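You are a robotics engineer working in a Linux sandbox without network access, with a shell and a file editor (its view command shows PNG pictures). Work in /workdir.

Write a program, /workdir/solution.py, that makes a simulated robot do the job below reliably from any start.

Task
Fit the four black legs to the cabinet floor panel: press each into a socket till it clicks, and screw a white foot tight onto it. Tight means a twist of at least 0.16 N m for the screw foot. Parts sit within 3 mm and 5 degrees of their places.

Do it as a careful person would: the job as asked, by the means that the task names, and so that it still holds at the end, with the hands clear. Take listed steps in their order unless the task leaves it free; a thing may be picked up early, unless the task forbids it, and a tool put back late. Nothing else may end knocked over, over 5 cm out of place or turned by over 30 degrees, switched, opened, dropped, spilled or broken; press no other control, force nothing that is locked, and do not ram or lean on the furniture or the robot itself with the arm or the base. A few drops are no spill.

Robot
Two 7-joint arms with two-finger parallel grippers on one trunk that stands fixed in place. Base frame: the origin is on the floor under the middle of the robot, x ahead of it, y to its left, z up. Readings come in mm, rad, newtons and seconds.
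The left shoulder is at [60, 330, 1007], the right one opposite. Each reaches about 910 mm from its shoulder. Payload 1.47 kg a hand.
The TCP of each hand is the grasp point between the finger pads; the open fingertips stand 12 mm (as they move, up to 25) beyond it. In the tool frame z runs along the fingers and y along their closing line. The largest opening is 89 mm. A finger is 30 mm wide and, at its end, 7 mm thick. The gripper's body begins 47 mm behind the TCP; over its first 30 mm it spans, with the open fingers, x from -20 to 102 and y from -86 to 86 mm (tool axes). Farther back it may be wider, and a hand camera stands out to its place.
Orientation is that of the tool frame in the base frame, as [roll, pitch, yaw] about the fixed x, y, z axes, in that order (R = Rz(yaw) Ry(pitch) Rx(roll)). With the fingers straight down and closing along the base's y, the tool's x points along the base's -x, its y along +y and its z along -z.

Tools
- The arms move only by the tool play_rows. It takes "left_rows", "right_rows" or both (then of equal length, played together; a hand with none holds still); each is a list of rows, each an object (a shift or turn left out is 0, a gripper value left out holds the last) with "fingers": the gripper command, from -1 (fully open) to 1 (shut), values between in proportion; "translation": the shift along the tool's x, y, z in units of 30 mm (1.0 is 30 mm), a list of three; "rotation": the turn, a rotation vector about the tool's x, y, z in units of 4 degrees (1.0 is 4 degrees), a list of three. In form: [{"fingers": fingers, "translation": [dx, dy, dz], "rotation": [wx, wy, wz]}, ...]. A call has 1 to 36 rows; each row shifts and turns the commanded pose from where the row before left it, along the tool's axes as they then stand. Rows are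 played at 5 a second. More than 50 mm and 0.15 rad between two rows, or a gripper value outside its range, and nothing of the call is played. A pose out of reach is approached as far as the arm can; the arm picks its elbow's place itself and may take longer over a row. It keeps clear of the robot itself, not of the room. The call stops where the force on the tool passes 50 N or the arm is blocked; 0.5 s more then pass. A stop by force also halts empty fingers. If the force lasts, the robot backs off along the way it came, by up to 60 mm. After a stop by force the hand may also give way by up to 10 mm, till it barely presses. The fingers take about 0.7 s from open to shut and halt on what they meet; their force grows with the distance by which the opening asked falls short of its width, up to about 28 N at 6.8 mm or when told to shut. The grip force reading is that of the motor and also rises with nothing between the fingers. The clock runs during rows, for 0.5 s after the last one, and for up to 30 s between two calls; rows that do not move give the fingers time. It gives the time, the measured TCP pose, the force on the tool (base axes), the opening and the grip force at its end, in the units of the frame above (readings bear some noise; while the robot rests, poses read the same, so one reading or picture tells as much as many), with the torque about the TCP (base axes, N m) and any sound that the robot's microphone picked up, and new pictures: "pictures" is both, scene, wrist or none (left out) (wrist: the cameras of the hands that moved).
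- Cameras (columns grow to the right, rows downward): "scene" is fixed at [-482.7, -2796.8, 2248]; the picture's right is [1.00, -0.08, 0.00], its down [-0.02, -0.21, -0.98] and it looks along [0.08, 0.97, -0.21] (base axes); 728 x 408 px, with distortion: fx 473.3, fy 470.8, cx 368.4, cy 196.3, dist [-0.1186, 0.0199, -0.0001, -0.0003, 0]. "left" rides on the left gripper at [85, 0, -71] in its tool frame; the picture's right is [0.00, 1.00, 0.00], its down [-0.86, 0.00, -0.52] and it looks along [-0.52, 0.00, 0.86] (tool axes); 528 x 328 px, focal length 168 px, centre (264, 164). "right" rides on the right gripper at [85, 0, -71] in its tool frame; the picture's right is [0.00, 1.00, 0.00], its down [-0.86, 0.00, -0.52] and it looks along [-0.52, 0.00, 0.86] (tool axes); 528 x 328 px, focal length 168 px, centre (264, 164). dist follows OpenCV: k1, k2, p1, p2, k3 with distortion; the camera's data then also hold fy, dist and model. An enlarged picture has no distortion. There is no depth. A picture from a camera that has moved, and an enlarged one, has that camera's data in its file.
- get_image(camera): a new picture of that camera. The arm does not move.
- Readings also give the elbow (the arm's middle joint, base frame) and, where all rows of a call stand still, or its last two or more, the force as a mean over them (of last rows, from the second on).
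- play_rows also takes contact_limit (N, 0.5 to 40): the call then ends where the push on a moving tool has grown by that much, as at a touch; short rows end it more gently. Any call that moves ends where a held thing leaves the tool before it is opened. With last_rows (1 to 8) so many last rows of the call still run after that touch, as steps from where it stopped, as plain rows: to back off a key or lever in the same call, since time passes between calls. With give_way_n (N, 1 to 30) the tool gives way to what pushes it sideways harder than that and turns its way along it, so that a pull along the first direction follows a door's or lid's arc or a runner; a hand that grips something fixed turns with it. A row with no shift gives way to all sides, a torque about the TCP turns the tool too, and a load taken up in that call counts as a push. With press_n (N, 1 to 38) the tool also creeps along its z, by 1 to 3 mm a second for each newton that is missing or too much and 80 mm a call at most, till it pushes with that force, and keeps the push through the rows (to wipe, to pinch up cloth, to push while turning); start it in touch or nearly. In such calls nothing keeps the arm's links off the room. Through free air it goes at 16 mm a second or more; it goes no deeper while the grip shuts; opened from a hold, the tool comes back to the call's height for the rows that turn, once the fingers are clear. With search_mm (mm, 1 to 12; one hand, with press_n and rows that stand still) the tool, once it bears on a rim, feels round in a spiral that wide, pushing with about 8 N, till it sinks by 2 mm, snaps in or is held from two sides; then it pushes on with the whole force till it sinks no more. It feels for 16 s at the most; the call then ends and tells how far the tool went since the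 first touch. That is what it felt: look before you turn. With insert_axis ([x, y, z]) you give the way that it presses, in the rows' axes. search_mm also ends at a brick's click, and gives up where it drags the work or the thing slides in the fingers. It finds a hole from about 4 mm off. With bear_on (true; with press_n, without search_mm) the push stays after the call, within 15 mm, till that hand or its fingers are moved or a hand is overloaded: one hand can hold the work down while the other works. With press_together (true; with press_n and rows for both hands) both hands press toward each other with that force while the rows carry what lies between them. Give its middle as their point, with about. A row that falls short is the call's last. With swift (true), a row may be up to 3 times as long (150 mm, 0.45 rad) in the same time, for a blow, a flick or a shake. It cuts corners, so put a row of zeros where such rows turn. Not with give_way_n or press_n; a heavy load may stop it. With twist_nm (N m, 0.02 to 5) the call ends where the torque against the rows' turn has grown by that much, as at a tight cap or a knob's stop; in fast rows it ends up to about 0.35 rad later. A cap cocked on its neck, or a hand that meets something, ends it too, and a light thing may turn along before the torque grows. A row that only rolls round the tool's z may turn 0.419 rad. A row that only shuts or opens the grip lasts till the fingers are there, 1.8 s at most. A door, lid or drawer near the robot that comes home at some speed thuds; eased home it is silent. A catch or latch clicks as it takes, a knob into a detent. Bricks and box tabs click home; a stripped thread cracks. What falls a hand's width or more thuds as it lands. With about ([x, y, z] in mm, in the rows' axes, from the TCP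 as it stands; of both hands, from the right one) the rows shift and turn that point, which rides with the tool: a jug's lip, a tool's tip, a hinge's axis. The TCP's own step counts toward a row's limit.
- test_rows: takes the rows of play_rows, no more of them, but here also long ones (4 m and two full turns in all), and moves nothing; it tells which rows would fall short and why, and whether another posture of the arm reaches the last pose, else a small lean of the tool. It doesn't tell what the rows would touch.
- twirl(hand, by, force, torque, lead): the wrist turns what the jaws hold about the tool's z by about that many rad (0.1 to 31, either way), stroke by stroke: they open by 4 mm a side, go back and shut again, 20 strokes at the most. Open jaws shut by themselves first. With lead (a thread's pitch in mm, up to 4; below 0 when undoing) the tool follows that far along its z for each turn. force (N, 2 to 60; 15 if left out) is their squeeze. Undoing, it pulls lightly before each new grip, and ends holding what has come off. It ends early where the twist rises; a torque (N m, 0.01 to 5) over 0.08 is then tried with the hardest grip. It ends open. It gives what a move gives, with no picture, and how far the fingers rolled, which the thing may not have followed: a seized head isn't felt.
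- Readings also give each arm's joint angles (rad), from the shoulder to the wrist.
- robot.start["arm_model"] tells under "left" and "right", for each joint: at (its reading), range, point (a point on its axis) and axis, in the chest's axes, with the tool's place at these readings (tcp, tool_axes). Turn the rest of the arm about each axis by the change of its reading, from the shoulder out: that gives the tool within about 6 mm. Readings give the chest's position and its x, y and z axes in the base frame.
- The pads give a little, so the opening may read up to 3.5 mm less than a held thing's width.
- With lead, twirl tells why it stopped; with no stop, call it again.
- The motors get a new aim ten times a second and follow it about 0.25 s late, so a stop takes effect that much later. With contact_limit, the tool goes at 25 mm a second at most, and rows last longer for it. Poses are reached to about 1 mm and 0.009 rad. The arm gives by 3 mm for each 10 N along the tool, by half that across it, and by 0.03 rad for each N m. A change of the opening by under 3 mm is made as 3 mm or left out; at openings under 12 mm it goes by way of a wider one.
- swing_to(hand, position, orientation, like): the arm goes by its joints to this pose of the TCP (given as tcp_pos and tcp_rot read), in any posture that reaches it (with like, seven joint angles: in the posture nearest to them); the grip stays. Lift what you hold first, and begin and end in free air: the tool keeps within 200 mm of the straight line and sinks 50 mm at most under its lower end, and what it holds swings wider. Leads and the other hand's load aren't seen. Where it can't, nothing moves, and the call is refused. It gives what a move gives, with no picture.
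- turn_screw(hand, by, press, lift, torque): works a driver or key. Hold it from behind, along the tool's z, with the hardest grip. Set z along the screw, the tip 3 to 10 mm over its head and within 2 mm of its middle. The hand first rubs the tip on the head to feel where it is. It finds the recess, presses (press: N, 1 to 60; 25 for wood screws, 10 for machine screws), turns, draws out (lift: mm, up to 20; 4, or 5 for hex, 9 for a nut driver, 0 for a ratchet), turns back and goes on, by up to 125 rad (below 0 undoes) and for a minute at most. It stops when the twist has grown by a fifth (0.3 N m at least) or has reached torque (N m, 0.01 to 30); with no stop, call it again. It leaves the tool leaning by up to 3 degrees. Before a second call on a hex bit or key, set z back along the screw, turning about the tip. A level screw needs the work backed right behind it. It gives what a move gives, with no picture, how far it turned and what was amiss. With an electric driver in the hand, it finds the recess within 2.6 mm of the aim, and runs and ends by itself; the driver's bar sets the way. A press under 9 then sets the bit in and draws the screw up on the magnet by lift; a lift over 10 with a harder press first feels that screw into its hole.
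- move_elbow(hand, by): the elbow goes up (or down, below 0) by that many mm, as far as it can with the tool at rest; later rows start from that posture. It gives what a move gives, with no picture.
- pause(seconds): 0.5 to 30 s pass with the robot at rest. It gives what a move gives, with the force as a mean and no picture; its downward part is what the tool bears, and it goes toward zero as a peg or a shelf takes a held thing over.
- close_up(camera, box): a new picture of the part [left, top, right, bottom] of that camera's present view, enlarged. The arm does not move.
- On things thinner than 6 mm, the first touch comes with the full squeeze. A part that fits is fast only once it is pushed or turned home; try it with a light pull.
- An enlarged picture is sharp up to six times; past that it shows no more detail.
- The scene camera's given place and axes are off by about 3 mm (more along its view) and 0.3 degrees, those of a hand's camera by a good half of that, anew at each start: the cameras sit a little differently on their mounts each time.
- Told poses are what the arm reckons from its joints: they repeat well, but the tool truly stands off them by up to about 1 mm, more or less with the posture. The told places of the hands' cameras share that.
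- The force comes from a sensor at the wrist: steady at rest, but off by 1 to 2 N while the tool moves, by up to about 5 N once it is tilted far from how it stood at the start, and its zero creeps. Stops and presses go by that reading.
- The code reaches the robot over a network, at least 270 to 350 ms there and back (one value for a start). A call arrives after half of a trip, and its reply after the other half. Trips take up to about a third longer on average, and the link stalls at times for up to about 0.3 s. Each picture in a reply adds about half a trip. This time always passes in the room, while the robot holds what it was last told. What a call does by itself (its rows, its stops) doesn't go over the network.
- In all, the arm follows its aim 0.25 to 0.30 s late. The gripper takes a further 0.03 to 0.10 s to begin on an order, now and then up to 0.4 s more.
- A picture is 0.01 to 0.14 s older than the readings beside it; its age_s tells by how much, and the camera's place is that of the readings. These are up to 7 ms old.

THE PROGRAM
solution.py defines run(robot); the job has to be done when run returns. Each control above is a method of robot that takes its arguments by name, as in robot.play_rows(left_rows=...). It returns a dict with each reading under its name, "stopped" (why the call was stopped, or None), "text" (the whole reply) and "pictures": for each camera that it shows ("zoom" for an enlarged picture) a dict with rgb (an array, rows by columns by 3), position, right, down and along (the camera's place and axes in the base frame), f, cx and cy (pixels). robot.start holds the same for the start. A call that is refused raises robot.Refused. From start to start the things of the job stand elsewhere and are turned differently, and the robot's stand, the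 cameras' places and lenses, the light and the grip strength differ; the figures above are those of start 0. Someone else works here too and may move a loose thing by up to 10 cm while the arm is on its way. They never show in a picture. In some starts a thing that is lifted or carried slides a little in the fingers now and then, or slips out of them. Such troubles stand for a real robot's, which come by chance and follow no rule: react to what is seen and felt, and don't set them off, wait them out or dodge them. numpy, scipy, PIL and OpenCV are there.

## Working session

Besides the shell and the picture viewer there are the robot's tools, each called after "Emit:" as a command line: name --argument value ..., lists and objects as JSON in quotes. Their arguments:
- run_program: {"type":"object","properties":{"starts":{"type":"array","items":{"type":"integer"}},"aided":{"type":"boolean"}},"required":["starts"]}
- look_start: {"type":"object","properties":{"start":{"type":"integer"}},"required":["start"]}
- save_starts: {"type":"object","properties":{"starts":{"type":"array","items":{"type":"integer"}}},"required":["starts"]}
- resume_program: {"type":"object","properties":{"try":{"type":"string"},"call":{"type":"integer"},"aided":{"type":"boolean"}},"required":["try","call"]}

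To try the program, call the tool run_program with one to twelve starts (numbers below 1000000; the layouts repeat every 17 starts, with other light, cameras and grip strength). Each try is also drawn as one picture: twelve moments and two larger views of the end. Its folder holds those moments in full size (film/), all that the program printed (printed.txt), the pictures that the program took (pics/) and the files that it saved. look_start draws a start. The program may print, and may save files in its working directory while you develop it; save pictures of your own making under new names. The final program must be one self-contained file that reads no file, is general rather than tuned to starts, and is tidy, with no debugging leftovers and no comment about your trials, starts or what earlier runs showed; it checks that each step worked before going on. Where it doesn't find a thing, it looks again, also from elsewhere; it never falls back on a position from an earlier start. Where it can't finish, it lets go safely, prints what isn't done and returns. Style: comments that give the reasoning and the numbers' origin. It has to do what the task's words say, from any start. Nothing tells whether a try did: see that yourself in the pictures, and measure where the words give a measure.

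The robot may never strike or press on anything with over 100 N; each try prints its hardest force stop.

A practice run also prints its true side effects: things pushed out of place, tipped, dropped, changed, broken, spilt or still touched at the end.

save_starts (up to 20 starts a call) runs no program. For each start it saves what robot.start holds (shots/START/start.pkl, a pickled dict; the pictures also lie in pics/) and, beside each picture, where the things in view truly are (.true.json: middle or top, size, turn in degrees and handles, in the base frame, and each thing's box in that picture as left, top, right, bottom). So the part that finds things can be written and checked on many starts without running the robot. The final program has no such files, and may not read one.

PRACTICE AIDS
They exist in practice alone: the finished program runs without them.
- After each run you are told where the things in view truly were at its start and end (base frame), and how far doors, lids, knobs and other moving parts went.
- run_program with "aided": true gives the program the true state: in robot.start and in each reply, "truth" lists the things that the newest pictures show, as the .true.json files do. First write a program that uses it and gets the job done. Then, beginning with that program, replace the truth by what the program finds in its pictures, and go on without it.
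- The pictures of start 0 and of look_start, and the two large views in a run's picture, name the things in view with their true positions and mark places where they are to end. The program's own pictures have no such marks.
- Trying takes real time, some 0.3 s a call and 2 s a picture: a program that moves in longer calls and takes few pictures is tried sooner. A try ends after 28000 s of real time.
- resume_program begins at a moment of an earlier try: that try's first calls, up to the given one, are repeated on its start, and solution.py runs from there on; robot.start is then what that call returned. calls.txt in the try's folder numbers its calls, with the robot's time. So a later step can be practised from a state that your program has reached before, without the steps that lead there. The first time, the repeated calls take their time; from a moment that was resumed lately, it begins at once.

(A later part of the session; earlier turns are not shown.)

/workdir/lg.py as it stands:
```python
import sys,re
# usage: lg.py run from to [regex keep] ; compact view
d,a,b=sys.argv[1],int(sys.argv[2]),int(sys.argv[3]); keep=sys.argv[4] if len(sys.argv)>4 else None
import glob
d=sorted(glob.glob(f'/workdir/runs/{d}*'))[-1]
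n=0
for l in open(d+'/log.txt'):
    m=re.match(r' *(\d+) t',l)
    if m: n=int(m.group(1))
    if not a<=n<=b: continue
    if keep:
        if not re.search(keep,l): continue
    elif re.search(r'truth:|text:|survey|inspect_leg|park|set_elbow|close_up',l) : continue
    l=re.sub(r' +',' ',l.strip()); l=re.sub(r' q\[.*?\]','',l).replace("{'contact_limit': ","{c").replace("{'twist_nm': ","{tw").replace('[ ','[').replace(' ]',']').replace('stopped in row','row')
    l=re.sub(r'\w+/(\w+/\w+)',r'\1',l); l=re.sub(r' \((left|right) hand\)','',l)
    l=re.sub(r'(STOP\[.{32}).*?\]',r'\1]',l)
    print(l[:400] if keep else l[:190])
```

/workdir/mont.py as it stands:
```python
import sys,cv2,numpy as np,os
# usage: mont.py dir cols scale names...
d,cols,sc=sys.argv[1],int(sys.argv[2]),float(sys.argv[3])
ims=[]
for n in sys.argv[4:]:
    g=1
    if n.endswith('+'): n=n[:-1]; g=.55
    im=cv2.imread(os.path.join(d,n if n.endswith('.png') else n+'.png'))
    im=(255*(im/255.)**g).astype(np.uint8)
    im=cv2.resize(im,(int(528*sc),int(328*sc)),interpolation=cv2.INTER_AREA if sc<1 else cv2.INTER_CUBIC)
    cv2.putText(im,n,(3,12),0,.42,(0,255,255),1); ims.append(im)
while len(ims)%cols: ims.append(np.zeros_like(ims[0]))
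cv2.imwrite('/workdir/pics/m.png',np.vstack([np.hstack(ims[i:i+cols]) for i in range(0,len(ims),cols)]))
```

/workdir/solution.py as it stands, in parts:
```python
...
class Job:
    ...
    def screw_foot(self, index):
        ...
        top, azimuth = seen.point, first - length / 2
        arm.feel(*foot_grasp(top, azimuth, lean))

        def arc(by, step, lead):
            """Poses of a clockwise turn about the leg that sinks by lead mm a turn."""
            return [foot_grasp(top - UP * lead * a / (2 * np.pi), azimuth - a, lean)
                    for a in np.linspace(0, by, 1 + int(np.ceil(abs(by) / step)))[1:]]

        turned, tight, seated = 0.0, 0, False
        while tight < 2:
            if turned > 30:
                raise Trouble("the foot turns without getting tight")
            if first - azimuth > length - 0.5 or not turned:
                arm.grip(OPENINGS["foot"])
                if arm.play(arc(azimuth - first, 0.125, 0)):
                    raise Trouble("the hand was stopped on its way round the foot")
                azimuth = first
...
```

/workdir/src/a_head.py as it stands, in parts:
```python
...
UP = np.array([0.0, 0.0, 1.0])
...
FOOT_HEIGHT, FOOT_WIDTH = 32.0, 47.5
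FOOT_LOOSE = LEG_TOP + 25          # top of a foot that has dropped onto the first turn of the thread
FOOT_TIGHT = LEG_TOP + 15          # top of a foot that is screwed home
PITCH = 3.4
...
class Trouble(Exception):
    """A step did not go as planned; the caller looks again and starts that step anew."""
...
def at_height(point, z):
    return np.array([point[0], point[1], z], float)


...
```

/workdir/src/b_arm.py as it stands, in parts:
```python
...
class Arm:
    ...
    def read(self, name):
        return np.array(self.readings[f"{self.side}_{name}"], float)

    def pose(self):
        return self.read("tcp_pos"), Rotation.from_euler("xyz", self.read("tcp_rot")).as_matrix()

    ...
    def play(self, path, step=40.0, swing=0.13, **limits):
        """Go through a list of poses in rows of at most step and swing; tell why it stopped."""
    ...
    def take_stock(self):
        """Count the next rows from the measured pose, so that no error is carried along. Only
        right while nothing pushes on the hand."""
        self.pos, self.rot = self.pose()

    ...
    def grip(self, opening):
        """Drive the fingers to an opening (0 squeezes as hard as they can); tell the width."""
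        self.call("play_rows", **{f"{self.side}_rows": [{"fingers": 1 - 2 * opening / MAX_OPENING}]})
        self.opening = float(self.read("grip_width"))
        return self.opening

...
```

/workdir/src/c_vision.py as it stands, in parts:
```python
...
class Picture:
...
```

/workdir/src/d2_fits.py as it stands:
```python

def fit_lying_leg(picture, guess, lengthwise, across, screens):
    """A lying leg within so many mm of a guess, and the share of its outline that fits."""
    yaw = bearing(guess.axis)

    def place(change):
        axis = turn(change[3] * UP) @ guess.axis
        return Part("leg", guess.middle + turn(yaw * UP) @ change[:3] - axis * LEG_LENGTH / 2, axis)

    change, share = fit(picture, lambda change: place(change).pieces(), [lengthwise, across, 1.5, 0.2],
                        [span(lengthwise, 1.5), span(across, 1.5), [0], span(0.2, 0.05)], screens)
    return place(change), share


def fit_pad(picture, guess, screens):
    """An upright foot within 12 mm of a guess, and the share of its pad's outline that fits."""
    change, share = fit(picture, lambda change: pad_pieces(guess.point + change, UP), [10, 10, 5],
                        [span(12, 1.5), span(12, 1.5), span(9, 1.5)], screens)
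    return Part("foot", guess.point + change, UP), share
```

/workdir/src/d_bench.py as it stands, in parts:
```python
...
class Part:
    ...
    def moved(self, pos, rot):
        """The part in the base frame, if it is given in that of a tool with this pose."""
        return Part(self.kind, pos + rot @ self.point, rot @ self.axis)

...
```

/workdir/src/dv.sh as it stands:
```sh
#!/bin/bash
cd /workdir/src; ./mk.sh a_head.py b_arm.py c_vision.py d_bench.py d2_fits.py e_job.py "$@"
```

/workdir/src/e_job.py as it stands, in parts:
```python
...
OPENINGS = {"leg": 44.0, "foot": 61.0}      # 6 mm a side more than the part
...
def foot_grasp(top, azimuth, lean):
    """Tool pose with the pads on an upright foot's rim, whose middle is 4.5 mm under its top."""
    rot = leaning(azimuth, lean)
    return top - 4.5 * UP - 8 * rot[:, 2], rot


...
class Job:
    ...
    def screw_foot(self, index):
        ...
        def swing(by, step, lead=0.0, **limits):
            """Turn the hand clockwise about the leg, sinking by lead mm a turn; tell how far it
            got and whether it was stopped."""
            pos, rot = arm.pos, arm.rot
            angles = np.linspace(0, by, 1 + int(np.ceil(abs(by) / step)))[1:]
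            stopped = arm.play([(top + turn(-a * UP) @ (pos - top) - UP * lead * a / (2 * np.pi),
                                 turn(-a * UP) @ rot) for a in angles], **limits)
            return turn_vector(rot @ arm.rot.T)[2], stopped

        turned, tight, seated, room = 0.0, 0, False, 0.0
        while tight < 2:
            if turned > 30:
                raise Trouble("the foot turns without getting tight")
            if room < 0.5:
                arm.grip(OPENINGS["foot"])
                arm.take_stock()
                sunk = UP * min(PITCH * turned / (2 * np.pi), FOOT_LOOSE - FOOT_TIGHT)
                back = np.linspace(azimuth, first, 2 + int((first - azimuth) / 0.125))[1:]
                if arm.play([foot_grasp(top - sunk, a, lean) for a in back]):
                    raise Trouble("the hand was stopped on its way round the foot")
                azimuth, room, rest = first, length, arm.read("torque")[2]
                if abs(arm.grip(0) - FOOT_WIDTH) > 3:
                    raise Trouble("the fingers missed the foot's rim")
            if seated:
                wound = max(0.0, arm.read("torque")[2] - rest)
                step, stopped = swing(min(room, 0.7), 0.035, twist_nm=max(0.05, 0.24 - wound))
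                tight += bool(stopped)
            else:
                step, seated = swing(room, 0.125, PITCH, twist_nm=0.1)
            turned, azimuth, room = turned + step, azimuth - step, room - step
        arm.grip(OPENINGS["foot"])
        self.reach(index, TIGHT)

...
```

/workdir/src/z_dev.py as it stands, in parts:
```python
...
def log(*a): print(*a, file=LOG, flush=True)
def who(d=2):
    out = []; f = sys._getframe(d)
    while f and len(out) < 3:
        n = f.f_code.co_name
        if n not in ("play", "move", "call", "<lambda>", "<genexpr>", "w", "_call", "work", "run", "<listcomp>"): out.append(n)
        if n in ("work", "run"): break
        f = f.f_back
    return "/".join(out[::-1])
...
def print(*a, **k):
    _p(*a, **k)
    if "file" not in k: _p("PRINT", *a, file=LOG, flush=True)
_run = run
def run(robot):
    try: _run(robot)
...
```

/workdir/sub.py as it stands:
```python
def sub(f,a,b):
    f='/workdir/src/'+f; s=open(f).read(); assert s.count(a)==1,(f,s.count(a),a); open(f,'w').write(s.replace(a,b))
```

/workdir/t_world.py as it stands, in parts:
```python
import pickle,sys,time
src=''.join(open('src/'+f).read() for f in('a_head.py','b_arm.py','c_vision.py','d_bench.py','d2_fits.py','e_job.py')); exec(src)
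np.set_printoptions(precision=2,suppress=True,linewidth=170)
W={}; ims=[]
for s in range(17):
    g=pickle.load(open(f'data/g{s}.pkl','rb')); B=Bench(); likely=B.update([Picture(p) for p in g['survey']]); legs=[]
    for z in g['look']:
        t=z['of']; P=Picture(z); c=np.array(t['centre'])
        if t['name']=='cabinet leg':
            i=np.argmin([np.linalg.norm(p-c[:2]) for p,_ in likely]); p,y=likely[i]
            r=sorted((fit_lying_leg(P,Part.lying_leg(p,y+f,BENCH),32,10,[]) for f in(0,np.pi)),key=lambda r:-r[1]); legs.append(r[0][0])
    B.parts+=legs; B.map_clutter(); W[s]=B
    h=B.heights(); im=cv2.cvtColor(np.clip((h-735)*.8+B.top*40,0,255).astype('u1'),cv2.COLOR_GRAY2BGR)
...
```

```bash
cd /workdir; python3 - <<'E'
from sub import sub
sub('e_job.py','''                wound = max(0.0, arm.read("torque")[2] - rest)
                step, stopped = swing(min(room, 0.7), 0.035, twist_nm=max(0.05, 0.24 - wound))
                tight += bool(stopped)
            else:
                step, seated = swing(room, 0.125, PITCH, twist_nm=0.1)
            turned, azimuth, room = turned + step, azimuth - step, room - step
''','''                step, stopped = swing(min(length, 1.2), 0.035, twist_nm=0.22)
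                tight += bool(stopped)
            else:
                step, seated = swing(length, 0.125, PITCH, twist_nm=0.1)
            turned, azimuth = turned + step, first - step
''')
sub('e_job.py','''            if room < 0.5:
                arm.grip(OPENINGS["foot"])
                arm.take_stock()
                sunk = UP * min(PITCH * turned / (2 * np.pi), FOOT_LOOSE - FOOT_TIGHT)
                back = np.linspace(azimuth, first, 2 + int((first - azimuth) / 0.125))[1:]
                if arm.play([foot_grasp(top - sunk, a, lean) for a in back]):
                    raise Trouble("the hand was stopped on its way round the foot")
                azimuth, room, rest = first, length, arm.read("torque")[2]
                if abs(arm.grip(0) - FOOT_WIDTH) > 3:
                    raise Trouble("the fingers missed the foot's rim")
''','''            arm.take_stock()
            sunk = UP * min(PITCH * turned / (2 * np.pi), FOOT_LOOSE - FOOT_TIGHT)
            back = np.linspace(azimuth, first, 2 + int((first - azimuth) / 0.125))[1:]
            if arm.play([foot_grasp(top - sunk, a, lean) for a in back]):
                raise Trouble("the hand was stopped on its way round the foot")
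            if abs(arm.grip(0) - FOOT_WIDTH) > 3:
                raise Trouble("the fingers missed the foot's rim")
''')
sub('e_job.py','''first - step
        arm.grip(OPENINGS["foot"])
''','''first - step
            arm.grip(OPENINGS["foot"])
''')
sub('e_job.py','turned, tight, seated, room = 0.0, 0, False, 0.0','turned, tight, seated = 0.0, 0, False')
sub('z_dev.py','''_run = run
''','''import pickle
CAL = []
_ss = Job.sight_socket
def sight_socket(self, arm, index):
    r = _ss(self, arm, index)
    CAL.append(dict(side=arm.side, index=index, state=self.state[index], plate=r, pose=arm.pose(), yaw=self.bench.yaw, opening=arm.opening, call=N[0],
                    held=arm.held.moved(*arm.pose()).__dict__ if arm.held else None, truth=arm.readings.get("truth")))
    pickle.dump(CAL, open("cal.pkl", "wb"))
    return r
Job.sight_socket = sight_socket
_run = run
''')
sub('z_dev.py','"work", "run", "<listcomp>")','"work", "run", "<listcomp>", "swing")')
E
src/dv.sh z_dev.py
```

```text
(no output)
```

Emit:
run_program --starts '[0,2,3,4,5,6]' --aided true

```text
start 0: the program ran to its end; ended at 1111 s after 452 calls; force stops 0; side effects: none; picture: runs/019_start0/film.png
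truly, at the start (base frame, mm): cabinet leg middle [673.0, 210.0, 757.0], turned -102.0 degrees; cabinet leg middle [575.0, 242.0, 757.0], turned 91.0 degrees; cabinet leg middle [451.0, 174.0, 757.0], turned 152.0 degrees; cabinet leg middle [741.0, 262.0, 757.0], turned 7.0 degrees; screw foot middle [702.0, -252.0, 756.0], turned -53.0 degrees; screw foot middle [386.0, -266.0, 756.0], turned 145.0 degrees; screw foot middle [811.0, -303.0, 756.0], turned 71.0 degrees; screw foot middle [701.0, -343.0, 756.0], turned 12.0 degrees; blue pipe stub middle [580.0, 345.0, 780.0], turned -90.0 degrees; blue pipe stub middle [580.0, 395.0, 780.0], turned -90.0 degrees; red pipe stub middle [630.0, 345.0, 780.0], turned -90.0 degrees; pipe block middle [605.0, 395.0, 752.0], turned -90.0 degrees; blue pipe stub middle [580.0, 445.0, 780.0], turned -90.0 degrees; red pipe stub middle [630.0, 445.0, 780.0], turned -90.0 degrees; pressure gauge middle [700.0, 355.0, 757.0], turned -90.0 degrees; cabinet floor panel middle [645.0, -35.0, 759.0], turned -90.0 degrees
truly, at the end (base frame, mm): cabinet leg middle [714.0, -142.0, 809.0], turned 84.0 degrees; cabinet leg middle [590.0, -142.0, 809.0], turned 57.0 degrees; cabinet leg middle [714.0, 78.0, 809.0], turned -109.0 degrees; cabinet leg middle [590.0, 78.0, 809.0], turned -111.0 degrees; screw foot middle [590.0, -142.0, 855.0], turned -33.0 degrees; screw foot middle [714.0, 78.0, 855.0], turned 173.0 degrees; screw foot middle [590.0, 78.0, 855.0], turned 101.0 degrees; screw foot middle [714.0, -142.0, 855.0], turned 31.0 degrees; blue pipe stub middle [580.0, 445.0, 780.0], turned -90.0 degrees; blue pipe stub middle [580.0, 395.0, 780.0], turned -90.0 degrees; blue pipe stub middle [580.0, 345.0, 780.0],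 turned -90.0 degrees; pipe block middle [605.0, 395.0, 752.0], turned -90.0 degrees
Socket 1: the fingers closed to 0.0 mm on the foot.
states [4, 4, 4, 4]
calls 452 cpu 15

start 2: the program ran to its end; ended at 1119 s after 435 calls; force stops 0; side effects: none; picture: runs/019_start2/film.png
truly, at the start (base frame, mm): cabinet leg middle [637.0, 177.0, 757.0], turned -139.0 degrees; cabinet leg middle [575.0, 213.0, 757.0], turned 120.0 degrees; cabinet leg middle [746.0, 180.0, 757.0], turned 40.0 degrees; cabinet leg middle [773.0, 264.0, 757.0], turned -113.0 degrees; screw foot middle [479.0, -220.0, 756.0], turned -74.0 degrees; screw foot middle [596.0, -252.0, 756.0], turned 7.0 degrees; screw foot middle [682.0, -256.0, 756.0], turned 163.0 degrees; screw foot middle [695.0, -339.0, 756.0], turned 55.0 degrees; blue pipe stub middle [580.0, 345.0, 780.0], turned -90.0 degrees; blue pipe stub middle [580.0, 395.0, 780.0], turned -90.0 degrees; red pipe stub middle [630.0, 345.0, 780.0], turned -90.0 degrees; red pipe stub middle [630.0, 395.0, 780.0], turned -90.0 degrees; blue pipe stub middle [580.0, 445.0, 780.0], turned -90.0 degrees; pipe block middle [605.0, 395.0, 752.0], turned -90.0 degrees; red pipe stub middle [630.0, 445.0, 780.0], turned -90.0 degrees; pressure gauge middle [700.0, 355.0, 757.0], turned -90.0 degrees
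truly, at the end (base frame, mm): cabinet leg middle [708.0, 76.0, 809.0], turned 52.0 degrees; cabinet leg middle [585.0, -145.0, 809.0], turned 47.0 degrees; cabinet leg middle [584.0, 75.0, 809.0], turned -150.0 degrees; cabinet leg middle [709.0, -144.0, 809.0], turned 86.0 degrees; screw foot middle [708.0, 76.0, 855.0], turned -50.0 degrees; screw foot middle [585.0, -145.0, 855.0], turned 6.0 degrees; screw foot middle [584.0, 75.0, 855.0], turned -160.0 degrees; screw foot middle [709.0, -144.0, 855.0], turned 68.0 degrees; blue pipe stub middle [580.0, 445.0, 780.0], turned -90.0 degrees; blue pipe stub middle [580.0, 395.0, 780.0], turned -90.0 degrees; red pipe stub middle [630.0, 445.0, 780.0], turned -90.0 degrees; blue pipe stub middle [580.0, 345.0, 780.0], turned -90.0 degrees; red pipe stub middle [630.0, 395.0, 780.0], turned -90.0 degrees; pipe block middle [605.0, 395.0, 752.0], turned -90.0 degrees; red pipe stub middle [630.0, 345.0, 780.0], turned -90.0 degrees
states [4, 4, 4, 4]
calls 435 cpu 13

start 3: the program ran to its end; ended at 1128 s after 453 calls; force stops 0; side effects: none; picture: runs/019_start3/film.png
truly, at the start (base frame, mm): cabinet leg middle [806.0, 201.0, 757.0], turned -100.0 degrees; cabinet leg middle [442.0, 256.0, 757.0], turned -24.0 degrees; cabinet leg middle [466.0, 30.0, 757.0], turned 66.0 degrees; cabinet leg middle [546.0, 244.0, 757.0], turned 110.0 degrees; screw foot middle [700.0, -260.0, 756.0], turned 98.0 degrees; screw foot middle [484.0, -289.0, 756.0], turned -100.0 degrees; screw foot middle [471.0, -186.0, 756.0], turned 139.0 degrees; screw foot middle [613.0, -368.0, 756.0], turned -147.0 degrees; blue pipe stub middle [580.0, 345.0, 780.0], turned -90.0 degrees; red pipe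 stub middle [630.0, 345.0, 780.0], turned -90.0 degrees; blue pipe stub middle [580.0, 395.0, 780.0], turned -90.0 degrees; red pipe stub middle [630.0, 395.0, 780.0], turned -90.0 degrees; pipe block middle [605.0, 395.0, 752.0], turned -90.0 degrees; blue pipe stub middle [580.0, 445.0, 780.0], turned -90.0 degrees; red pipe stub middle [630.0, 445.0, 780.0], turned -90.0 degrees; pressure gauge middle [700.0, 355.0, 757.0], turned -90.0 degrees
truly, at the end (base frame, mm): cabinet leg middle [593.0, 74.0, 809.0], turned -117.0 degrees; cabinet leg middle [717.0, 74.0, 809.0], turned 97.0 degrees; cabinet leg middle [717.0, -146.0, 809.0], turned 78.0 degrees; cabinet leg middle [593.0, -146.0, 809.0], turned -157.0 degrees; screw foot middle [717.0, -146.0, 855.0], turned 84.0 degrees; screw foot middle [593.0, 74.0, 855.0], turned -64.0 degrees; screw foot middle [717.0, 74.0, 855.0], turned 165.0 degrees; screw foot middle [593.0, -146.0, 855.0], turned -123.0 degrees; blue pipe stub middle [580.0, 445.0, 780.0], turned -90.0 degrees; blue pipe stub middle [580.0, 395.0, 780.0], turned -90.0 degrees; red pipe stub middle [630.0, 445.0, 780.0], turned -90.0 degrees; blue pipe stub middle [580.0, 345.0, 780.0], turned -90.0 degrees; red pipe stub middle [630.0, 395.0, 780.0], turned -90.0 degrees; pipe block middle [605.0, 395.0, 752.0], turned -90.0 degrees; red pipe stub middle [630.0, 345.0, 780.0], turned -90.0 degrees
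states [4, 4, 4, 4]
calls 453 cpu 13

start 4: the program ran to its end; ended at 1155 s after 452 calls; force stops 0; side effects: none; picture: runs/019_start4/film.png
truly, at the start (base frame, mm): cabinet leg middle [431.0, 221.0, 757.0], turned -158.0 degrees; cabinet leg middle [602.0, 197.0, 757.0], turned -16.0 degrees; cabinet leg middle [617.0, 128.0, 757.0], turned -4.0 degrees; cabinet leg middle [722.0, 171.0, 757.0], turned -88.0 degrees; screw foot middle [719.0, -289.0, 756.0], turned 13.0 degrees; screw foot middle [521.0, -319.0, 756.0], turned 68.0 degrees; screw foot middle [564.0, -409.0, 756.0], turned 144.0 degrees; screw foot middle [737.0, -377.0, 756.0], turned -62.0 degrees; blue pipe stub middle [580.0, 295.0, 780.0], turned -90.0 degrees; cabinet floor panel middle [645.0, -85.0, 759.0], turned -90.0 degrees; red pipe stub middle [630.0, 295.0, 780.0], turned -90.0 degrees; blue pipe stub middle [580.0, 345.0, 780.0], turned -90.0 degrees
truly, at the end (base frame, mm): cabinet leg middle [714.0, -195.0, 809.0], turned -106.0 degrees; cabinet leg middle [590.0, -192.0, 809.0], turned -168.0 degrees; cabinet leg middle [719.0, 25.0, 809.0], turned 28.0 degrees; cabinet leg middle [595.0, 28.0, 809.0], turned 30.0 degrees; screw foot middle [595.0, 28.0, 855.0], turned 84.0 degrees; screw foot middle [590.0, -192.0, 855.0], turned 81.0 degrees; screw foot middle [714.0, -195.0, 855.0], turned 160.0 degrees; screw foot middle [719.0, 25.0, 855.0], turned -40.0 degrees; blue pipe stub middle [580.0, 395.0, 780.0], turned -90.0 degrees; blue pipe stub middle [580.0, 345.0, 780.0], turned -90.0 degrees; red pipe stub middle [630.0, 395.0, 780.0], turned -90.0 degrees; blue pipe stub middle [580.0, 295.0, 780.0], turned -90.0 degrees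; red pipe stub middle [630.0, 345.0, 780.0], turned -90.0 degrees; pipe block middle [605.0, 345.0, 752.0], turned -90.0 degrees; red pipe stub middle [630.0, 295.0, 780.0], turned -90.0 degrees
states [4, 4, 4, 4]
calls 452 cpu 13

start 5: the program ran to its end; ended at 1146 s after 456 calls; force stops 0; side effects: none; picture: runs/019_start5/film.png
truly, at the start (base frame, mm): cabinet leg middle [406.0, 161.0, 757.0], turned 164.0 degrees; cabinet leg middle [404.0, 81.0, 757.0], turned -10.0 degrees; cabinet leg middle [666.0, 204.0, 757.0], turned -120.0 degrees; cabinet leg middle [754.0, 198.0, 757.0], turned -43.0 degrees; screw foot middle [598.0, -236.0, 756.0], turned -58.0 degrees; screw foot middle [489.0, -336.0, 756.0], turned 56.0 degrees; screw foot middle [641.0, -319.0, 756.0], turned -126.0 degrees; screw foot middle [735.0, -278.0, 756.0], turned 176.0 degrees; blue pipe stub middle [580.0, 345.0, 780.0], turned -90.0 degrees; red pipe stub middle [630.0, 345.0, 780.0], turned -90.0 degrees; blue pipe stub middle [580.0, 395.0, 780.0], turned -90.0 degrees; cabinet floor panel middle [645.0, -35.0, 759.0], turned -90.0 degrees; red pipe stub middle [630.0, 395.0, 780.0], turned -90.0 degrees; pipe block middle [605.0, 395.0, 752.0], turned -90.0 degrees; blue pipe stub middle [580.0, 445.0, 780.0], turned -90.0 degrees; pressure gauge middle [700.0, 355.0, 757.0], turned -90.0 degrees
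truly, at the end (base frame, mm): cabinet leg middle [581.0, -146.0, 809.0], turned 63.0 degrees; cabinet leg middle [705.0, -146.0, 809.0], turned 95.0 degrees; cabinet leg middle [705.0, 74.0, 809.0], turned 66.0 degrees; cabinet leg middle [581.0, 74.0, 809.0], turned -105.0 degrees; screw foot middle [581.0, 74.0, 855.0], turned 23.0 degrees; screw foot middle [705.0, 74.0, 855.0], turned 96.0 degrees; screw foot middle [705.0, -146.0, 855.0], turned -109.0 degrees; screw foot middle [581.0, -146.0, 855.0], turned -173.0 degrees; blue pipe stub middle [580.0, 445.0, 780.0], turned -90.0 degrees; blue pipe stub middle [580.0, 395.0, 780.0], turned -90.0 degrees; blue pipe stub middle [580.0, 345.0, 780.0], turned -90.0 degrees; pipe block middle [605.0, 395.0, 752.0], turned -90.0 degrees
Socket 2: the fingers closed to 0.0 mm on the foot.
states [4, 4, 4, 4]
calls 456 cpu 14

start 6: the program ran to its end; ended at 1264 s after 528 calls; force stops 0; side effects: none; picture: runs/019_start6/film.png
truly, at the start (base frame, mm): cabinet leg middle [731.0, 193.0, 757.0], turned 179.0 degrees; cabinet leg middle [608.0, 197.0, 757.0], turned -71.0 degrees; cabinet leg middle [444.0, 124.0, 757.0], turned -92.0 degrees; cabinet leg middle [471.0, 280.0, 757.0], turned -67.0 degrees; screw foot middle [443.0, 2.0, 756.0], turned -146.0 degrees; screw foot middle [417.0, -107.0, 756.0], turned -170.0 degrees; screw foot middle [796.0, -272.0, 756.0], turned -116.0 degrees; screw foot middle [589.0, -314.0, 756.0], turned 51.0 degrees; blue pipe stub middle [580.0, 345.0, 780.0], turned -90.0 degrees; red pipe stub middle [630.0, 345.0, 780.0], turned -90.0 degrees; blue pipe stub middle [580.0, 395.0, 780.0], turned -90.0 degrees; red pipe stub middle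 [630.0, 395.0, 780.0], turned -90.0 degrees; pipe block middle [605.0, 395.0, 752.0], turned -90.0 degrees; blue pipe stub middle [580.0, 445.0, 780.0], turned -90.0 degrees; cabinet floor panel middle [645.0, -35.0, 759.0], turned -90.0 degrees; red pipe stub middle [630.0, 445.0, 780.0], turned -90.0 degrees
truly, at the end (base frame, mm): cabinet leg middle [583.0, 68.0, 809.0], turned 118.0 degrees; cabinet leg middle [707.0, 68.0, 809.0], turned -110.0 degrees; cabinet leg middle [585.0, -152.0, 809.0], turned 53.0 degrees; cabinet leg middle [709.0, -152.0, 809.0], turned 86.0 degrees; screw foot middle [709.0, -152.0, 855.0], turned -178.0 degrees; screw foot middle [583.0, 68.0, 855.0], turned -145.0 degrees; screw foot middle [707.0, 68.0, 855.0], turned -125.0 degrees; screw foot middle [585.0, -152.0, 855.0], turned 61.0 degrees; blue pipe stub middle [580.0, 445.0, 780.0], turned -90.0 degrees; blue pipe stub middle [580.0, 395.0, 780.0], turned -90.0 degrees; red pipe stub middle [630.0, 445.0, 780.0], turned -90.0 degrees; blue pipe stub middle [580.0, 345.0, 780.0], turned -90.0 degrees; red pipe stub middle [630.0, 395.0, 780.0], turned -90.0 degrees; pipe block middle [605.0, 395.0, 752.0], turned -90.0 degrees; red pipe stub middle [630.0, 345.0, 780.0], turned -90.0 degrees
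Socket 3: the leg does not go into its place.
Socket 2: the foot is no longer at [ 418. -108.  756.].
states [4, 4, 4, 4]
calls 528 cpu 18
```

```bash
cd /workdir; cat > pan.py <<'E'
import sys,re,glob
# panel motion and events, per run
for d in sorted(glob.glob(f'/workdir/runs/{sys.argv[1]}*')):
    out=[]; last=None; n=0; steps=[]; snaps=[]; pecks=[]; k=0
    for l in open(d+'/log.txt'):
        m=re.match(r' *(\d+) t\d+ (\w) (\S+)',l)
        if m:
            n=int(m.group(1)); f=m.group(3)
            for key in('press_leg','screw_foot','set_on','pick'):
                if key in f and (not steps or steps[-1]!=key): steps.append(key)
            if 'HEARD' in l: snaps.append(re.search(r'HEARD\[(.*?)\]',l).group(1)[:5]+':'+re.search(r'F\[(.*?)\]',l).group(1).split()[-1])
            if re.search(r"set_on \d+ \{'contact_limit",l): pecks.append('x' if 'STOP' in l else 'o')
        m=re.search(r'panel \[(.*?), (.*?), .*?\] y(\S+)',l)
        if m:
            p=(float(m.group(1)),float(m.group(2)),float(m.group(3)))
            if last and max(abs(p[0]-last[0]),abs(p[1]-last[1]))>1.5: out.append(f"@{n} {[s for s in steps if s!='pick'][-2:]} {p[0]-last[0]:.0f},{p[1]-last[1]:.0f},{p[2]-last[2]:.0f}")
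            last=p; steps=steps[-1:]
    print(d.split('/')[-1],' '.join(snaps),''.join(pecks),'|',' ; '.join(out).replace("'",''))
E
python3 pan.py 019; for s in 0 5 6; do echo == $s; grep -n PRINT runs/019_start$s/log.txt | head -3; done
```

```text
019_start0 snap:23.8 snap:27.5 snap:17.2 snap:22.3 ooxoxoooox | @274 [screw_foot] 2,3,1 ; @335 [screw_foot] 0,-2,0 ; @393 [screw_foot] 3,2,0
019_start2 snap:20.4 snap:24. snap:19.8 snap:27.4 oooooooo | 
019_start3 snap:23.8 snap:27.5 snap:24. snap:18.1 xoxoxoooooo | @274 [screw_foot] 2,-1,1 ; @335 [screw_foot] 2,0,0 ; @394 [screw_foot] 3,1,0
019_start4 snap:36.5 snap:29.7 snap:27.6 snap:23.8 oooooooo | @330 [screw_foot] 1,2,0 ; @393 [screw_foot] 5,2,-1
019_start5 snap:36.7 snap:29.1 snap:24.4 snap:30.5 oxoooooxxoo | @329 [screw_foot] 0,2,0
019_start6 snap:18.8 snap:29.9 snap:23.3 snap:21.2 oxxxoxxxxxxxxoxoooox | @411 [screw_foot] 0,-2,0
== 0
246:PRINT Socket 1: the fingers closed to 0.0 mm on the foot.
555:PRINT states [4, 4, 4, 4]
== 5
312:PRINT Socket 2: the fingers closed to 0.0 mm on the foot.
558:PRINT states [4, 4, 4, 4]
== 6
209:PRINT Socket 3: the leg does not go into its place.
420:PRINT Socket 2: the foot is no longer at [ 418. -108.  756.].
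658:PRINT states [4, 4, 4, 4]
```

```bash
cd /workdir; T() { python3 lg.py $1 $2 $3 'truth' | grep -o "$4 \[[^]]*\] y[-0-9.]* t[0-9]*" | tr '\n' ';' | sed 's/\.0//g' | cut -c1-700; echo; }
n=$(grep -B3 -m1 PRINT runs/019_start0/log.txt | grep -o '^ *[0-9]* t' | tail -1 | tr -dc 0-9); python3 lg.py 019_start0 $((n-7)) $n; T 019_start0 $((n-5)) $((n+45)) foot
n=$(grep -B3 -m1 PRINT runs/019_start5/log.txt | grep -o '^ *[0-9]* t' | tail -1 | tr -dc 0-9); python3 lg.py 019_start5 $((n-7)) $n; T 019_start5 $((n-5)) $((n+45)) foot
n=$(grep -B5 "PRINT Socket 2" runs/019_start6/log.txt | grep -o '^ *[0-9]* t' | tail -1 | tr -dc 0-9); python3 lg.py 019_start6 $((n-4)) $n; T 019_start6 $((n-1)) $((n)) foot
cat > cal.py <<'E'
import pickle,glob,sys
src=''.join(open('src/'+f).read() for f in('a_head.py',)); exec(src)
np.set_printoptions(precision=1,suppress=True,linewidth=170)
R=[]
for d in sorted(glob.glob(f'/workdir/runs/{sys.argv[1]}*')):
    C=pickle.load(open(d+'/cal.pkl','rb'))
    for i,c in enumerate(C):
        if not(c['held'] and c['held']['kind']=='leg'): continue
        nxt=[e for e in C[i+1:] if e['index']==c['index'] and e['state']==1]
        if not nxt: continue
        legs=lambda e:np.array([t['centre'] for t in e['truth'] if t['name']=='cabinet leg'])
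        near=lambda L,p:L[np.argmin(np.linalg.norm(L-p,axis=1))]
        sock=at_height(near(legs(nxt[0]),c['plate']+48*UP),761)
        mid=c['held']['point']+47*c['held']['axis']; tm=near(legs(c),mid)
        rot=c['pose'][1]; M=np.array([np.cross(UP,rot[:,1]),rot[:,1],UP])
        tl=[t for t in c['truth'] if t['centre']==list(tm)][0]['tilt']
        r=np.r_[M@(c['plate']-sock),M@(mid-tm),np.degrees(M@c['held']['axis'])[:2],tl]; R.append(r)
        if len(sys.argv)>2: print(d[-8:],c['call'],c['side'][0],r[:3],r[3:6],r[6:],'rel',(r[:3]-r[3:6])[:2]+47*np.radians(r[6:8])*0)
R=np.array(R); print('socket',R[:,:3].mean(0),R[:,:3].std(0),'leg',R[:,3:6].mean(0),R[:,3:6].std(0),'tilt',R[:,6:].mean(0),R[:,6:].std(0),'rel',(R[:,:3]-R[:,3:6]).mean(0),(R[:,:3]-R[:,3:6]).std(0))
E
python3 cal.py 019 v
```

```text
183 t369 r pick/grip 1 p[379.9 -520.6 1079.4] lean14 az-29 F[0.2 0.1 -0.1] Tz-0.01 w61.2
184 t373 r pick/travel 17 p[705.7 -342.8 832.1] lean0 az0 F[0.2 -0.1 0.8] Tz-0.01 w61.2
fit#27 sight/fit_pad change[1.42, -0.16, 2.77] share 1.00 mid[705.4 -342.2 774.8]
186 t375 r seat_foot/pick 1 p[705.7 -342.3 820.4] lean0 az0 F[0.3 -0.1 -0.1] Tz-0.01 w61.2
187 t378 r pick/feel 9 {c8} p[705.9 -341.9 775.6] lean0 az0 F[0.1 0. 0.2] Tz0.00 w61.2
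188 t379 r pick/grip 1 p[705.9 -341.9 775.7] lean0 az0 F[0. 0. 0.1] Tz0.00 w0.0
189 t381 r pick/grip 1 p[705.9 -341.9 775.7] lean0 az0 F[0.1 0. 0.3] Tz0.00 w61.2
PRINT Socket 1: the fingers closed to 0.0 mm on the foot.
foot [702, -252, 756] y-53 t0;foot [386, -266, 756] y145 t0;foot [811, -303, 756] y71 t0;foot [701, -343, 756] y12 t0;foot [702, -252, 756] y-53 t0;foot [386, -266, 756] y145 t0;foot [811, -303, 756] y71 t0;foot [609, -329, 756] y15 t0;foot [702, -252, 756] y-53 t0;foot [386, -266, 756] y145 t0;foot [811, -303, 756] y71 t0;foot [707, -149, 895] y35 t0;foot [702, -252, 756] y-53 t0;foot [386, -266, 756] y145 t0;foot [811, -303, 756] y71 t0;foot [707, -149, 895] y35 t0;foot [702, -252, 756] y-53 t0;foot [386, -266, 756] y145 t0;foot [811, -303, 756] y71 t0;foot [708, -146, 865] y35 t0;

239 t550 r pick/grip 1 p[706.7 -146.3 873.1] lean0 az83 F[-0.6 -1.2 -0.1] Tz0.01 w60.5
240 t556 r pick/travel 27 p[732.5 -276.7 843.2] lean20 az-40 F[-0.2 -0.9 -0.1] Tz0.05 w60.5
241 t558 r travel/feel 3 {c8} p[731.9 -276.3 830.3] lean20 az-40 F[-0.4 -1.2 0.] Tz0.06 w60.5
fit#30 sight/fit_pad change[0.3, -1.27, -1.34] share 1.00 mid[734.3 -279.3 770.7]
243 t560 r seat_foot/pick 1 p[731.9 -277.2 820.7] lean20 az-40 F[-0.6 -1.5 0.1] Tz0.08 w60.5
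244 t563 r pick/feel 10 {c8} p[733. -278. 775.1] lean20 az-40 F[0.2 -0.5 0.] Tz0.02 w60.5
245 t565 r pick/grip 1 p[732.7 -278.4 774.6] lean20 az-40 F[0.2 -0.5 -0.1] Tz0.02 w0.0
246 t566 r pick/grip 1 p[732.7 -278.4 774.6] lean20 az-40 F[0.2 -0.6 -0.2] Tz0.02 w60.8
PRINT Socket 2: the fingers closed to 0.0 mm on the foot.
foot [598, -236, 756] y-58 t0;foot [489, -336, 756] y56 t0;foot [707, -147, 855] y-109 t0;foot [735, -278, 756] y176 t0;foot [598, -236, 756] y-58 t0;foot [489, -336, 756] y56 t0;foot [707, -147, 855] y-109 t0;foot [690, -343, 756] y176 t0;foot [598, -236, 756] y-58 t0;foot [709, 72, 896] y100 t0;foot [707, -147, 855] y-109 t0;foot [690, -343, 756] y176 t0;foot [598, -236, 756] y-58 t0;foot [709, 72, 895] y100 t0;foot [707, -147, 855] y-109 t0;foot [690, -343, 756] y176 t0;foot [598, -236, 756] y-58 t0;foot [708, 73, 865] y100 t0;foot [707, -147, 855] y-109 t0;foot [690, -343, 756] y176 t0;


9_start0 40 r [ 5.  -0.7 -1. ] [ 5.3 -0.2 -1.1] [0. 0. 1.] rel [-0.2 -0.4]
9_start0 70 r [ 4.4 -2.1 -0.2] [ 3.5 -2.1 -0.1] [-3.2 -0.   0. ] rel [0.9 0. ]
9_start0 116 l [-0.1  1.6  0.7] [0.4 2.1 2.2] [-1.3 -0.   0. ] rel [-0.5 -0.4]
9_start0 160 l [ 1.  -0.1  1.5] [0.5 0.1 2.2] [-2.1 -0.   0. ] rel [ 0.5 -0.2]
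9_start2 40 l [-3.2 -3.3  0.5] [-2.1 -3.   0.8] [-0.1  0.   0. ] rel [-1.1 -0.3]
9_start2 81 l [-3.3 -2.9  0.6] [-2.1 -2.2  0.9] [0. 0. 0.] rel [-1.3 -0.7]
9_start2 128 r [1.3 0.4 0.4] [1.5 0.5 0.9] [-0.7  0.   1. ] rel [-0.2 -0.1]
9_start2 170 l [-0.1 -2.1  0.6] [-0.7 -2.1  0.2] [-0.9 -0.   0. ] rel [0.7 0. ]
9_start3 43 l [0.2 0.6 1.4] [1.7 1.5 1.4] [-0.2  0.   1. ] rel [-1.6 -0.9]
9_start3 93 l [1.  1.8 1.7] [0.8 1.4 1.2] [-1.2  0.   0. ] rel [0.2 0.4]
9_start3 142 l [ 0.6 -0.1  0.7] [ 1.5 -0.3  1.4] [-0.5 -0.   1. ] rel [-0.8  0.2]
9_start3 192 l [ 2.1 -0.3  1.3] [3.  0.1 2.2] [-0.8  0.   0. ] rel [-0.9 -0.4]
9_start4 43 r [3.9 0.4 1.7] [4.9 0.4 1.4] [0.1 0.  0. ] rel [-1.  0.]
9_start4 93 l [4.9 0.1 1.8] [ 5.1 -0.5  1.8] [-0.7  0.   0. ] rel [-0.2  0.6]
9_start4 139 l [0.9 1.  1. ] [1.4 1.1 0.2] [-0.8  0.   1. ] rel [-0.5 -0. ]
9_start4 185 l [ 4.6 -1.   0.9] [ 5.2 -0.7  1.3] [-0.8 -0.   0. ] rel [-0.7 -0.2]
9_start5 41 r [ 0.1 -0.4 -1.3] [-0.3 -0.2 -1.1] [-1.2  0.   0. ] rel [ 0.3 -0.3]
9_start5 77 l [-0.7 -0.4  2.1] [-0.9 -1.   2.4] [-3.2  0.   0. ] rel [0.3 0.6]
9_start5 114 r [-0.9 -0.2 -0.6] [-0.4 -0.1 -0.8] [-0.3  0.   0. ] rel [-0.6 -0. ]
9_start5 158 l [2.2 1.7 2.5] [0.8 2.4 3. ] [-1.4  0.   0. ] rel [ 1.4 -0.7]
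9_start6 41 r [-0.8  0.2 -1.4] [-1.   0.4 -0.8] [-1. -0.  0.] rel [ 0.1 -0.2]
9_start6 70 r [-1.5 -1.2 -1. ] [-0.1 -1.5 -1.6] [-6.1  0.   0. ] rel [-1.4  0.3]
9_start6 85 r [-0.4 -1.2 -0.9] [-0.9 -0.7 -1. ] [5.3 0.  6. ] rel [ 0.4 -0.4]
9_start6 122 l [-1.6  2.8 -1.1] [-4.4  2.3 -1. ] [-9.  0.  2.] rel [2.9 0.5]
9_start6 137 l [-1.9  2.8 -1. ] [-4.2  2.4 -0.4] [ 0.1 -0.   9. ] rel [2.2 0.4]
9_start6 202 l [-1.9  2.6 -1.2] [-0.1  2.7 -0.5] [-0. -0.  0.] rel [-1.8 -0. ]
9_start6 240 r [-1.7 -0.2 -1.8] [-0.5  0.5 -0.8] [-0.3 -0.   1. ] rel [-1.3 -0.7]
socket [ 0.5 -0.   0.3] [2.4 1.6 1.2] leg [0.7 0.1 0.5] [2.5 1.5 1.3] tilt [-1.1  0.   0.9] [2.4 0.  2. ] rel [-0.2 -0.1 -0.2] [1.1 0.4 0.5]Traceback (most recent call last):
  File "/workdir/lg.py", line 3, in <module>
    d,a,b=sys.argv[1],int(sys.argv[2]),int(sys.argv[3]); keep=sys.argv[4] if len(sys.argv)>4 else None
                                           ~~~~~~~~^^^
IndexError: list index out of range
```

```bash
cd /workdir; grep -h "sight_held change" runs/019_start6/log.txt | head -7 | cut -c1-120; grep -h "sight_held change" runs/019_start0/log.txt | head -2 | cut -c1-120;  grep -h "sight_held change" runs/019_start5/log.txt | head -2 | cut -c1-120
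f() { printf "019_start$1/fit%03d " $(grep -h "sight_held change" runs/019_start$1/log.txt | sed -n $2p | grep -o '#[0-9]*' | tr -d '#'); }
python3 mont.py runs 3 1 $(f 6 2; f 6 4; f 6 5; f 0 2; f 5 2; f 3 1)
```

```text
      fit#10 stand_leg/set_on/sight_held change[-0.59, -0.21, -0.23, 0.01] share 0.93 mid[ 708.5 -145.4  821.9]
      fit#14 stand_leg/set_on/sight_held change[1.95, -1.28, -1.03, 0.11] share 0.65 mid[710.7  72.4 821.3]
      fit#16 stand_leg/set_on/sight_held change[-1.49, -0.11, -0.44, -0.09] share 0.86 mid[707.8  80.2 821.9]
      fit#20 stand_leg/set_on/sight_held change[-2.04, 2.47, 3.07, 0.16] share 0.80 mid[ 584.8 -145.6  821. ]
      fit#22 stand_leg/set_on/sight_held change[-0.41, -0.32, -0.03, -0.0] share 0.77 mid[ 585.  -148.9  820.4]
      fit#29 stand_leg/set_on/sight_held change[0.11, 3.04, -1.65, 0.0] share 0.93 mid[ 586.3 -147.4  823.3]
      fit#33 stand_leg/set_on/sight_held change[-0.51, 0.06, -2.16, 0.01] share 0.92 mid[583.6  73.1 824. ]
      fit#10 stand_leg/set_on/sight_held change[3.23, -0.38, -4.52, 0.0] share 0.92 mid[ 707.  -140.1  822.7]
      fit#14 stand_leg/set_on/sight_held change[1.4, -1.72, -2.64, 0.05] share 0.86 mid[714.1  73.1 822.7]
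      fit#10 stand_leg/set_on/sight_held change[-2.08, -0.11, -1.11, 0.02] share 0.91 mid[ 706.8 -146.8  823.7]
      fit#14 stand_leg/set_on/sight_held change[-1.16, -0.61, 0.58, 0.06] share 0.85 mid[708.1  75.6 822.2]
```

View /workdir/pics/m.png

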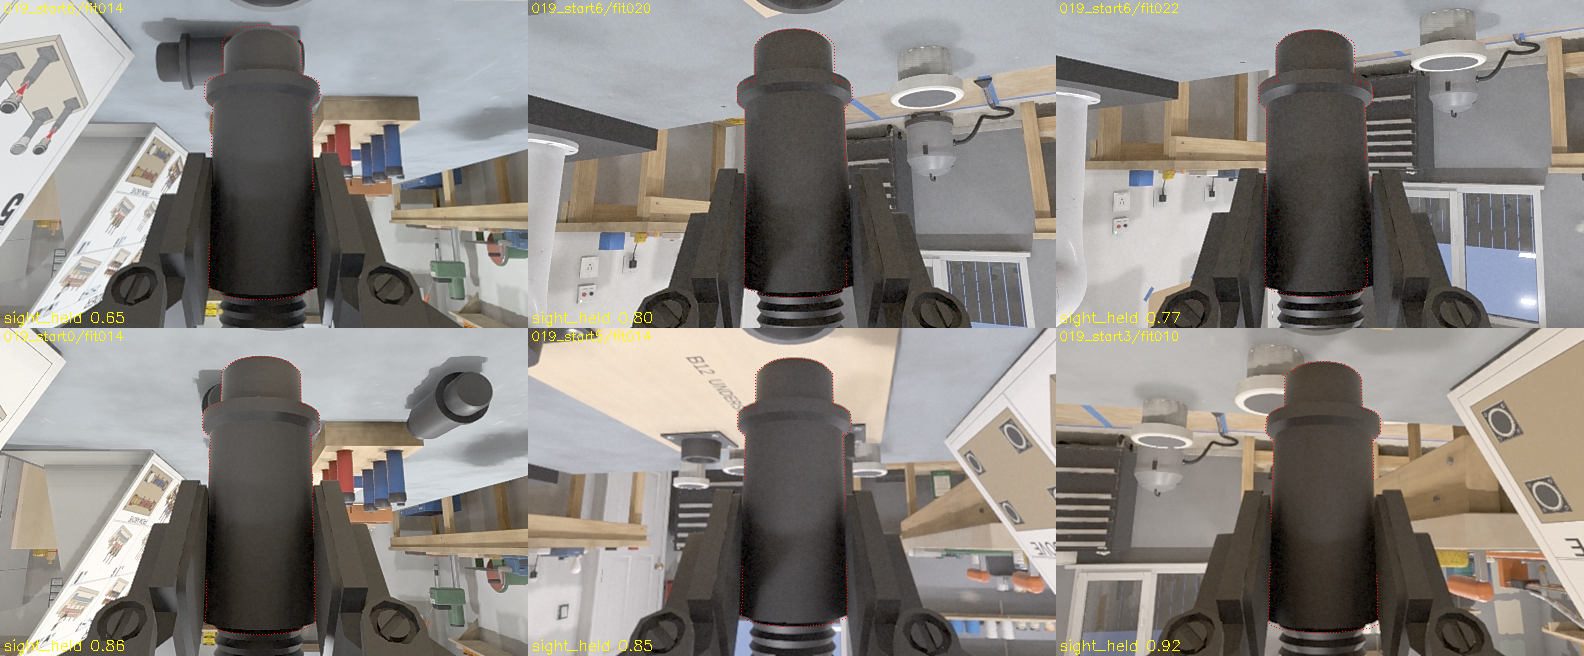

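```bash
cd /workdir; cat > t_held.py <<'E'
import pickle,glob,sys,json,re
src=''.join(open('src/'+f).read() for f in('a_head.py','b_arm.py','c_vision.py','d_bench.py','d2_fits.py','e_job.py')); exec(src)
np.set_printoptions(precision=1,suppress=True,linewidth=170)
def load(d,n):
    j=json.load(open(f'{d}/pics/{n:03d}_zoom.json')); return j,cv2.imread(f'{d}/pics/{n:03d}_zoom.png')[:,:,::-1]
def shot(d,n):
    j,im=load(d,n); j=j.get('camera',j); return Picture(dict(j,rgb=im))
def samples(pat):
  S=[]
  for d in sorted(glob.glob(f'/workdir/runs/{pat}*')):
    C=pickle.load(open(d+'/cal.pkl','rb'))
    for i,c in enumerate(C):
        if not(c['held'] and c['held']['kind']=='leg'): continue
        nxt=[e for e in C[i+1:] if e['index']==c['index'] and e['state']==1]
        if not nxt: continue
        legs=lambda e:np.array([t['centre'] for t in e['truth'] if t['name']=='cabinet leg'])
        near=lambda L,p:L[np.argmin(np.linalg.norm(L-p,axis=1))]
        c['sock']=at_height(near(legs(nxt[0]),c['plate']+48*UP),761)
        c['mid']=near(legs(c),c['held']['point']+47*c['held']['axis'])
        c['tilt']=[t for t in c['truth'] if t['centre']==list(c['mid'])][0]['tilt']; c['dir']=d
        S.append(c)
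  return S
if __name__=='__main__':
    S=samples('019'); print(load(S[0]['dir'],S[0]['call']-1)[0])
E
python3 t_held.py; ls runs/019_start0/pics | sed -n 28,40p
```

```text
033_zoom.png
035_zoom.json
035_zoom.png
043_zoom.json
043_zoom.png
051_zoom.json
051_zoom.png
052_zoom.json
052_zoom.png
061_zoom.json
061_zoom.png
079_zoom.json
079_zoom.pngTraceback (most recent call last):
  File "/workdir/t_held.py", line 24, in <module>
    S=samples('019'); print(load(S[0]['dir'],S[0]['call']-1)[0])
                            ~~~~^^^^^^^^^^^^^^^^^^^^^^^^^^^^
  File "/workdir/t_held.py", line 5, in load
    j=json.load(open(f'{d}/pics/{n:03d}_zoom.json')); return j,cv2.imread(f'{d}/pics/{n:03d}_zoom.png')[:,:,::-1]
                ~~~~^^^^^^^^^^^^^^^^^^^^^^^^^^^^^^^
FileNotFoundError: [Errno 2] No such file or directory: '/workdir/runs/019_start0/pics/039_zoom.json'
```

```bash
cd /workdir; python3 - <<'E'
s=open('t_held.py').read()
s=s.replace('''    j=json.load(open(f'{d}/pics/{n:03d}_zoom.json')); return j,cv2.imread(f'{d}/pics/{n:03d}_zoom.png')[:,:,::-1]''','''    calls=[int(l.split()[0]) for l in open(d+'/log.txt') if ' close_up ' in l]; f=sorted(glob.glob(d+'/pics/*_zoom.json'))[calls.index(n)]
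    return json.load(open(f)),cv2.imread(f[:-4]+'png')[:,:,::-1]''')
open('t_held.py','w').write(s)
E
python3 t_held.py
```

```text
{'position': [667.1, -27.1, 856.6], 'right': [0.9404, 0.3401, 0.0007], 'down': [0.0821, -0.2292, 0.9699], 'along': [0.33, -0.912, -0.2435], 'f': 400.4, 'cx': 264.0, 'cy': 118.8, 'age_s': 0.028}
```

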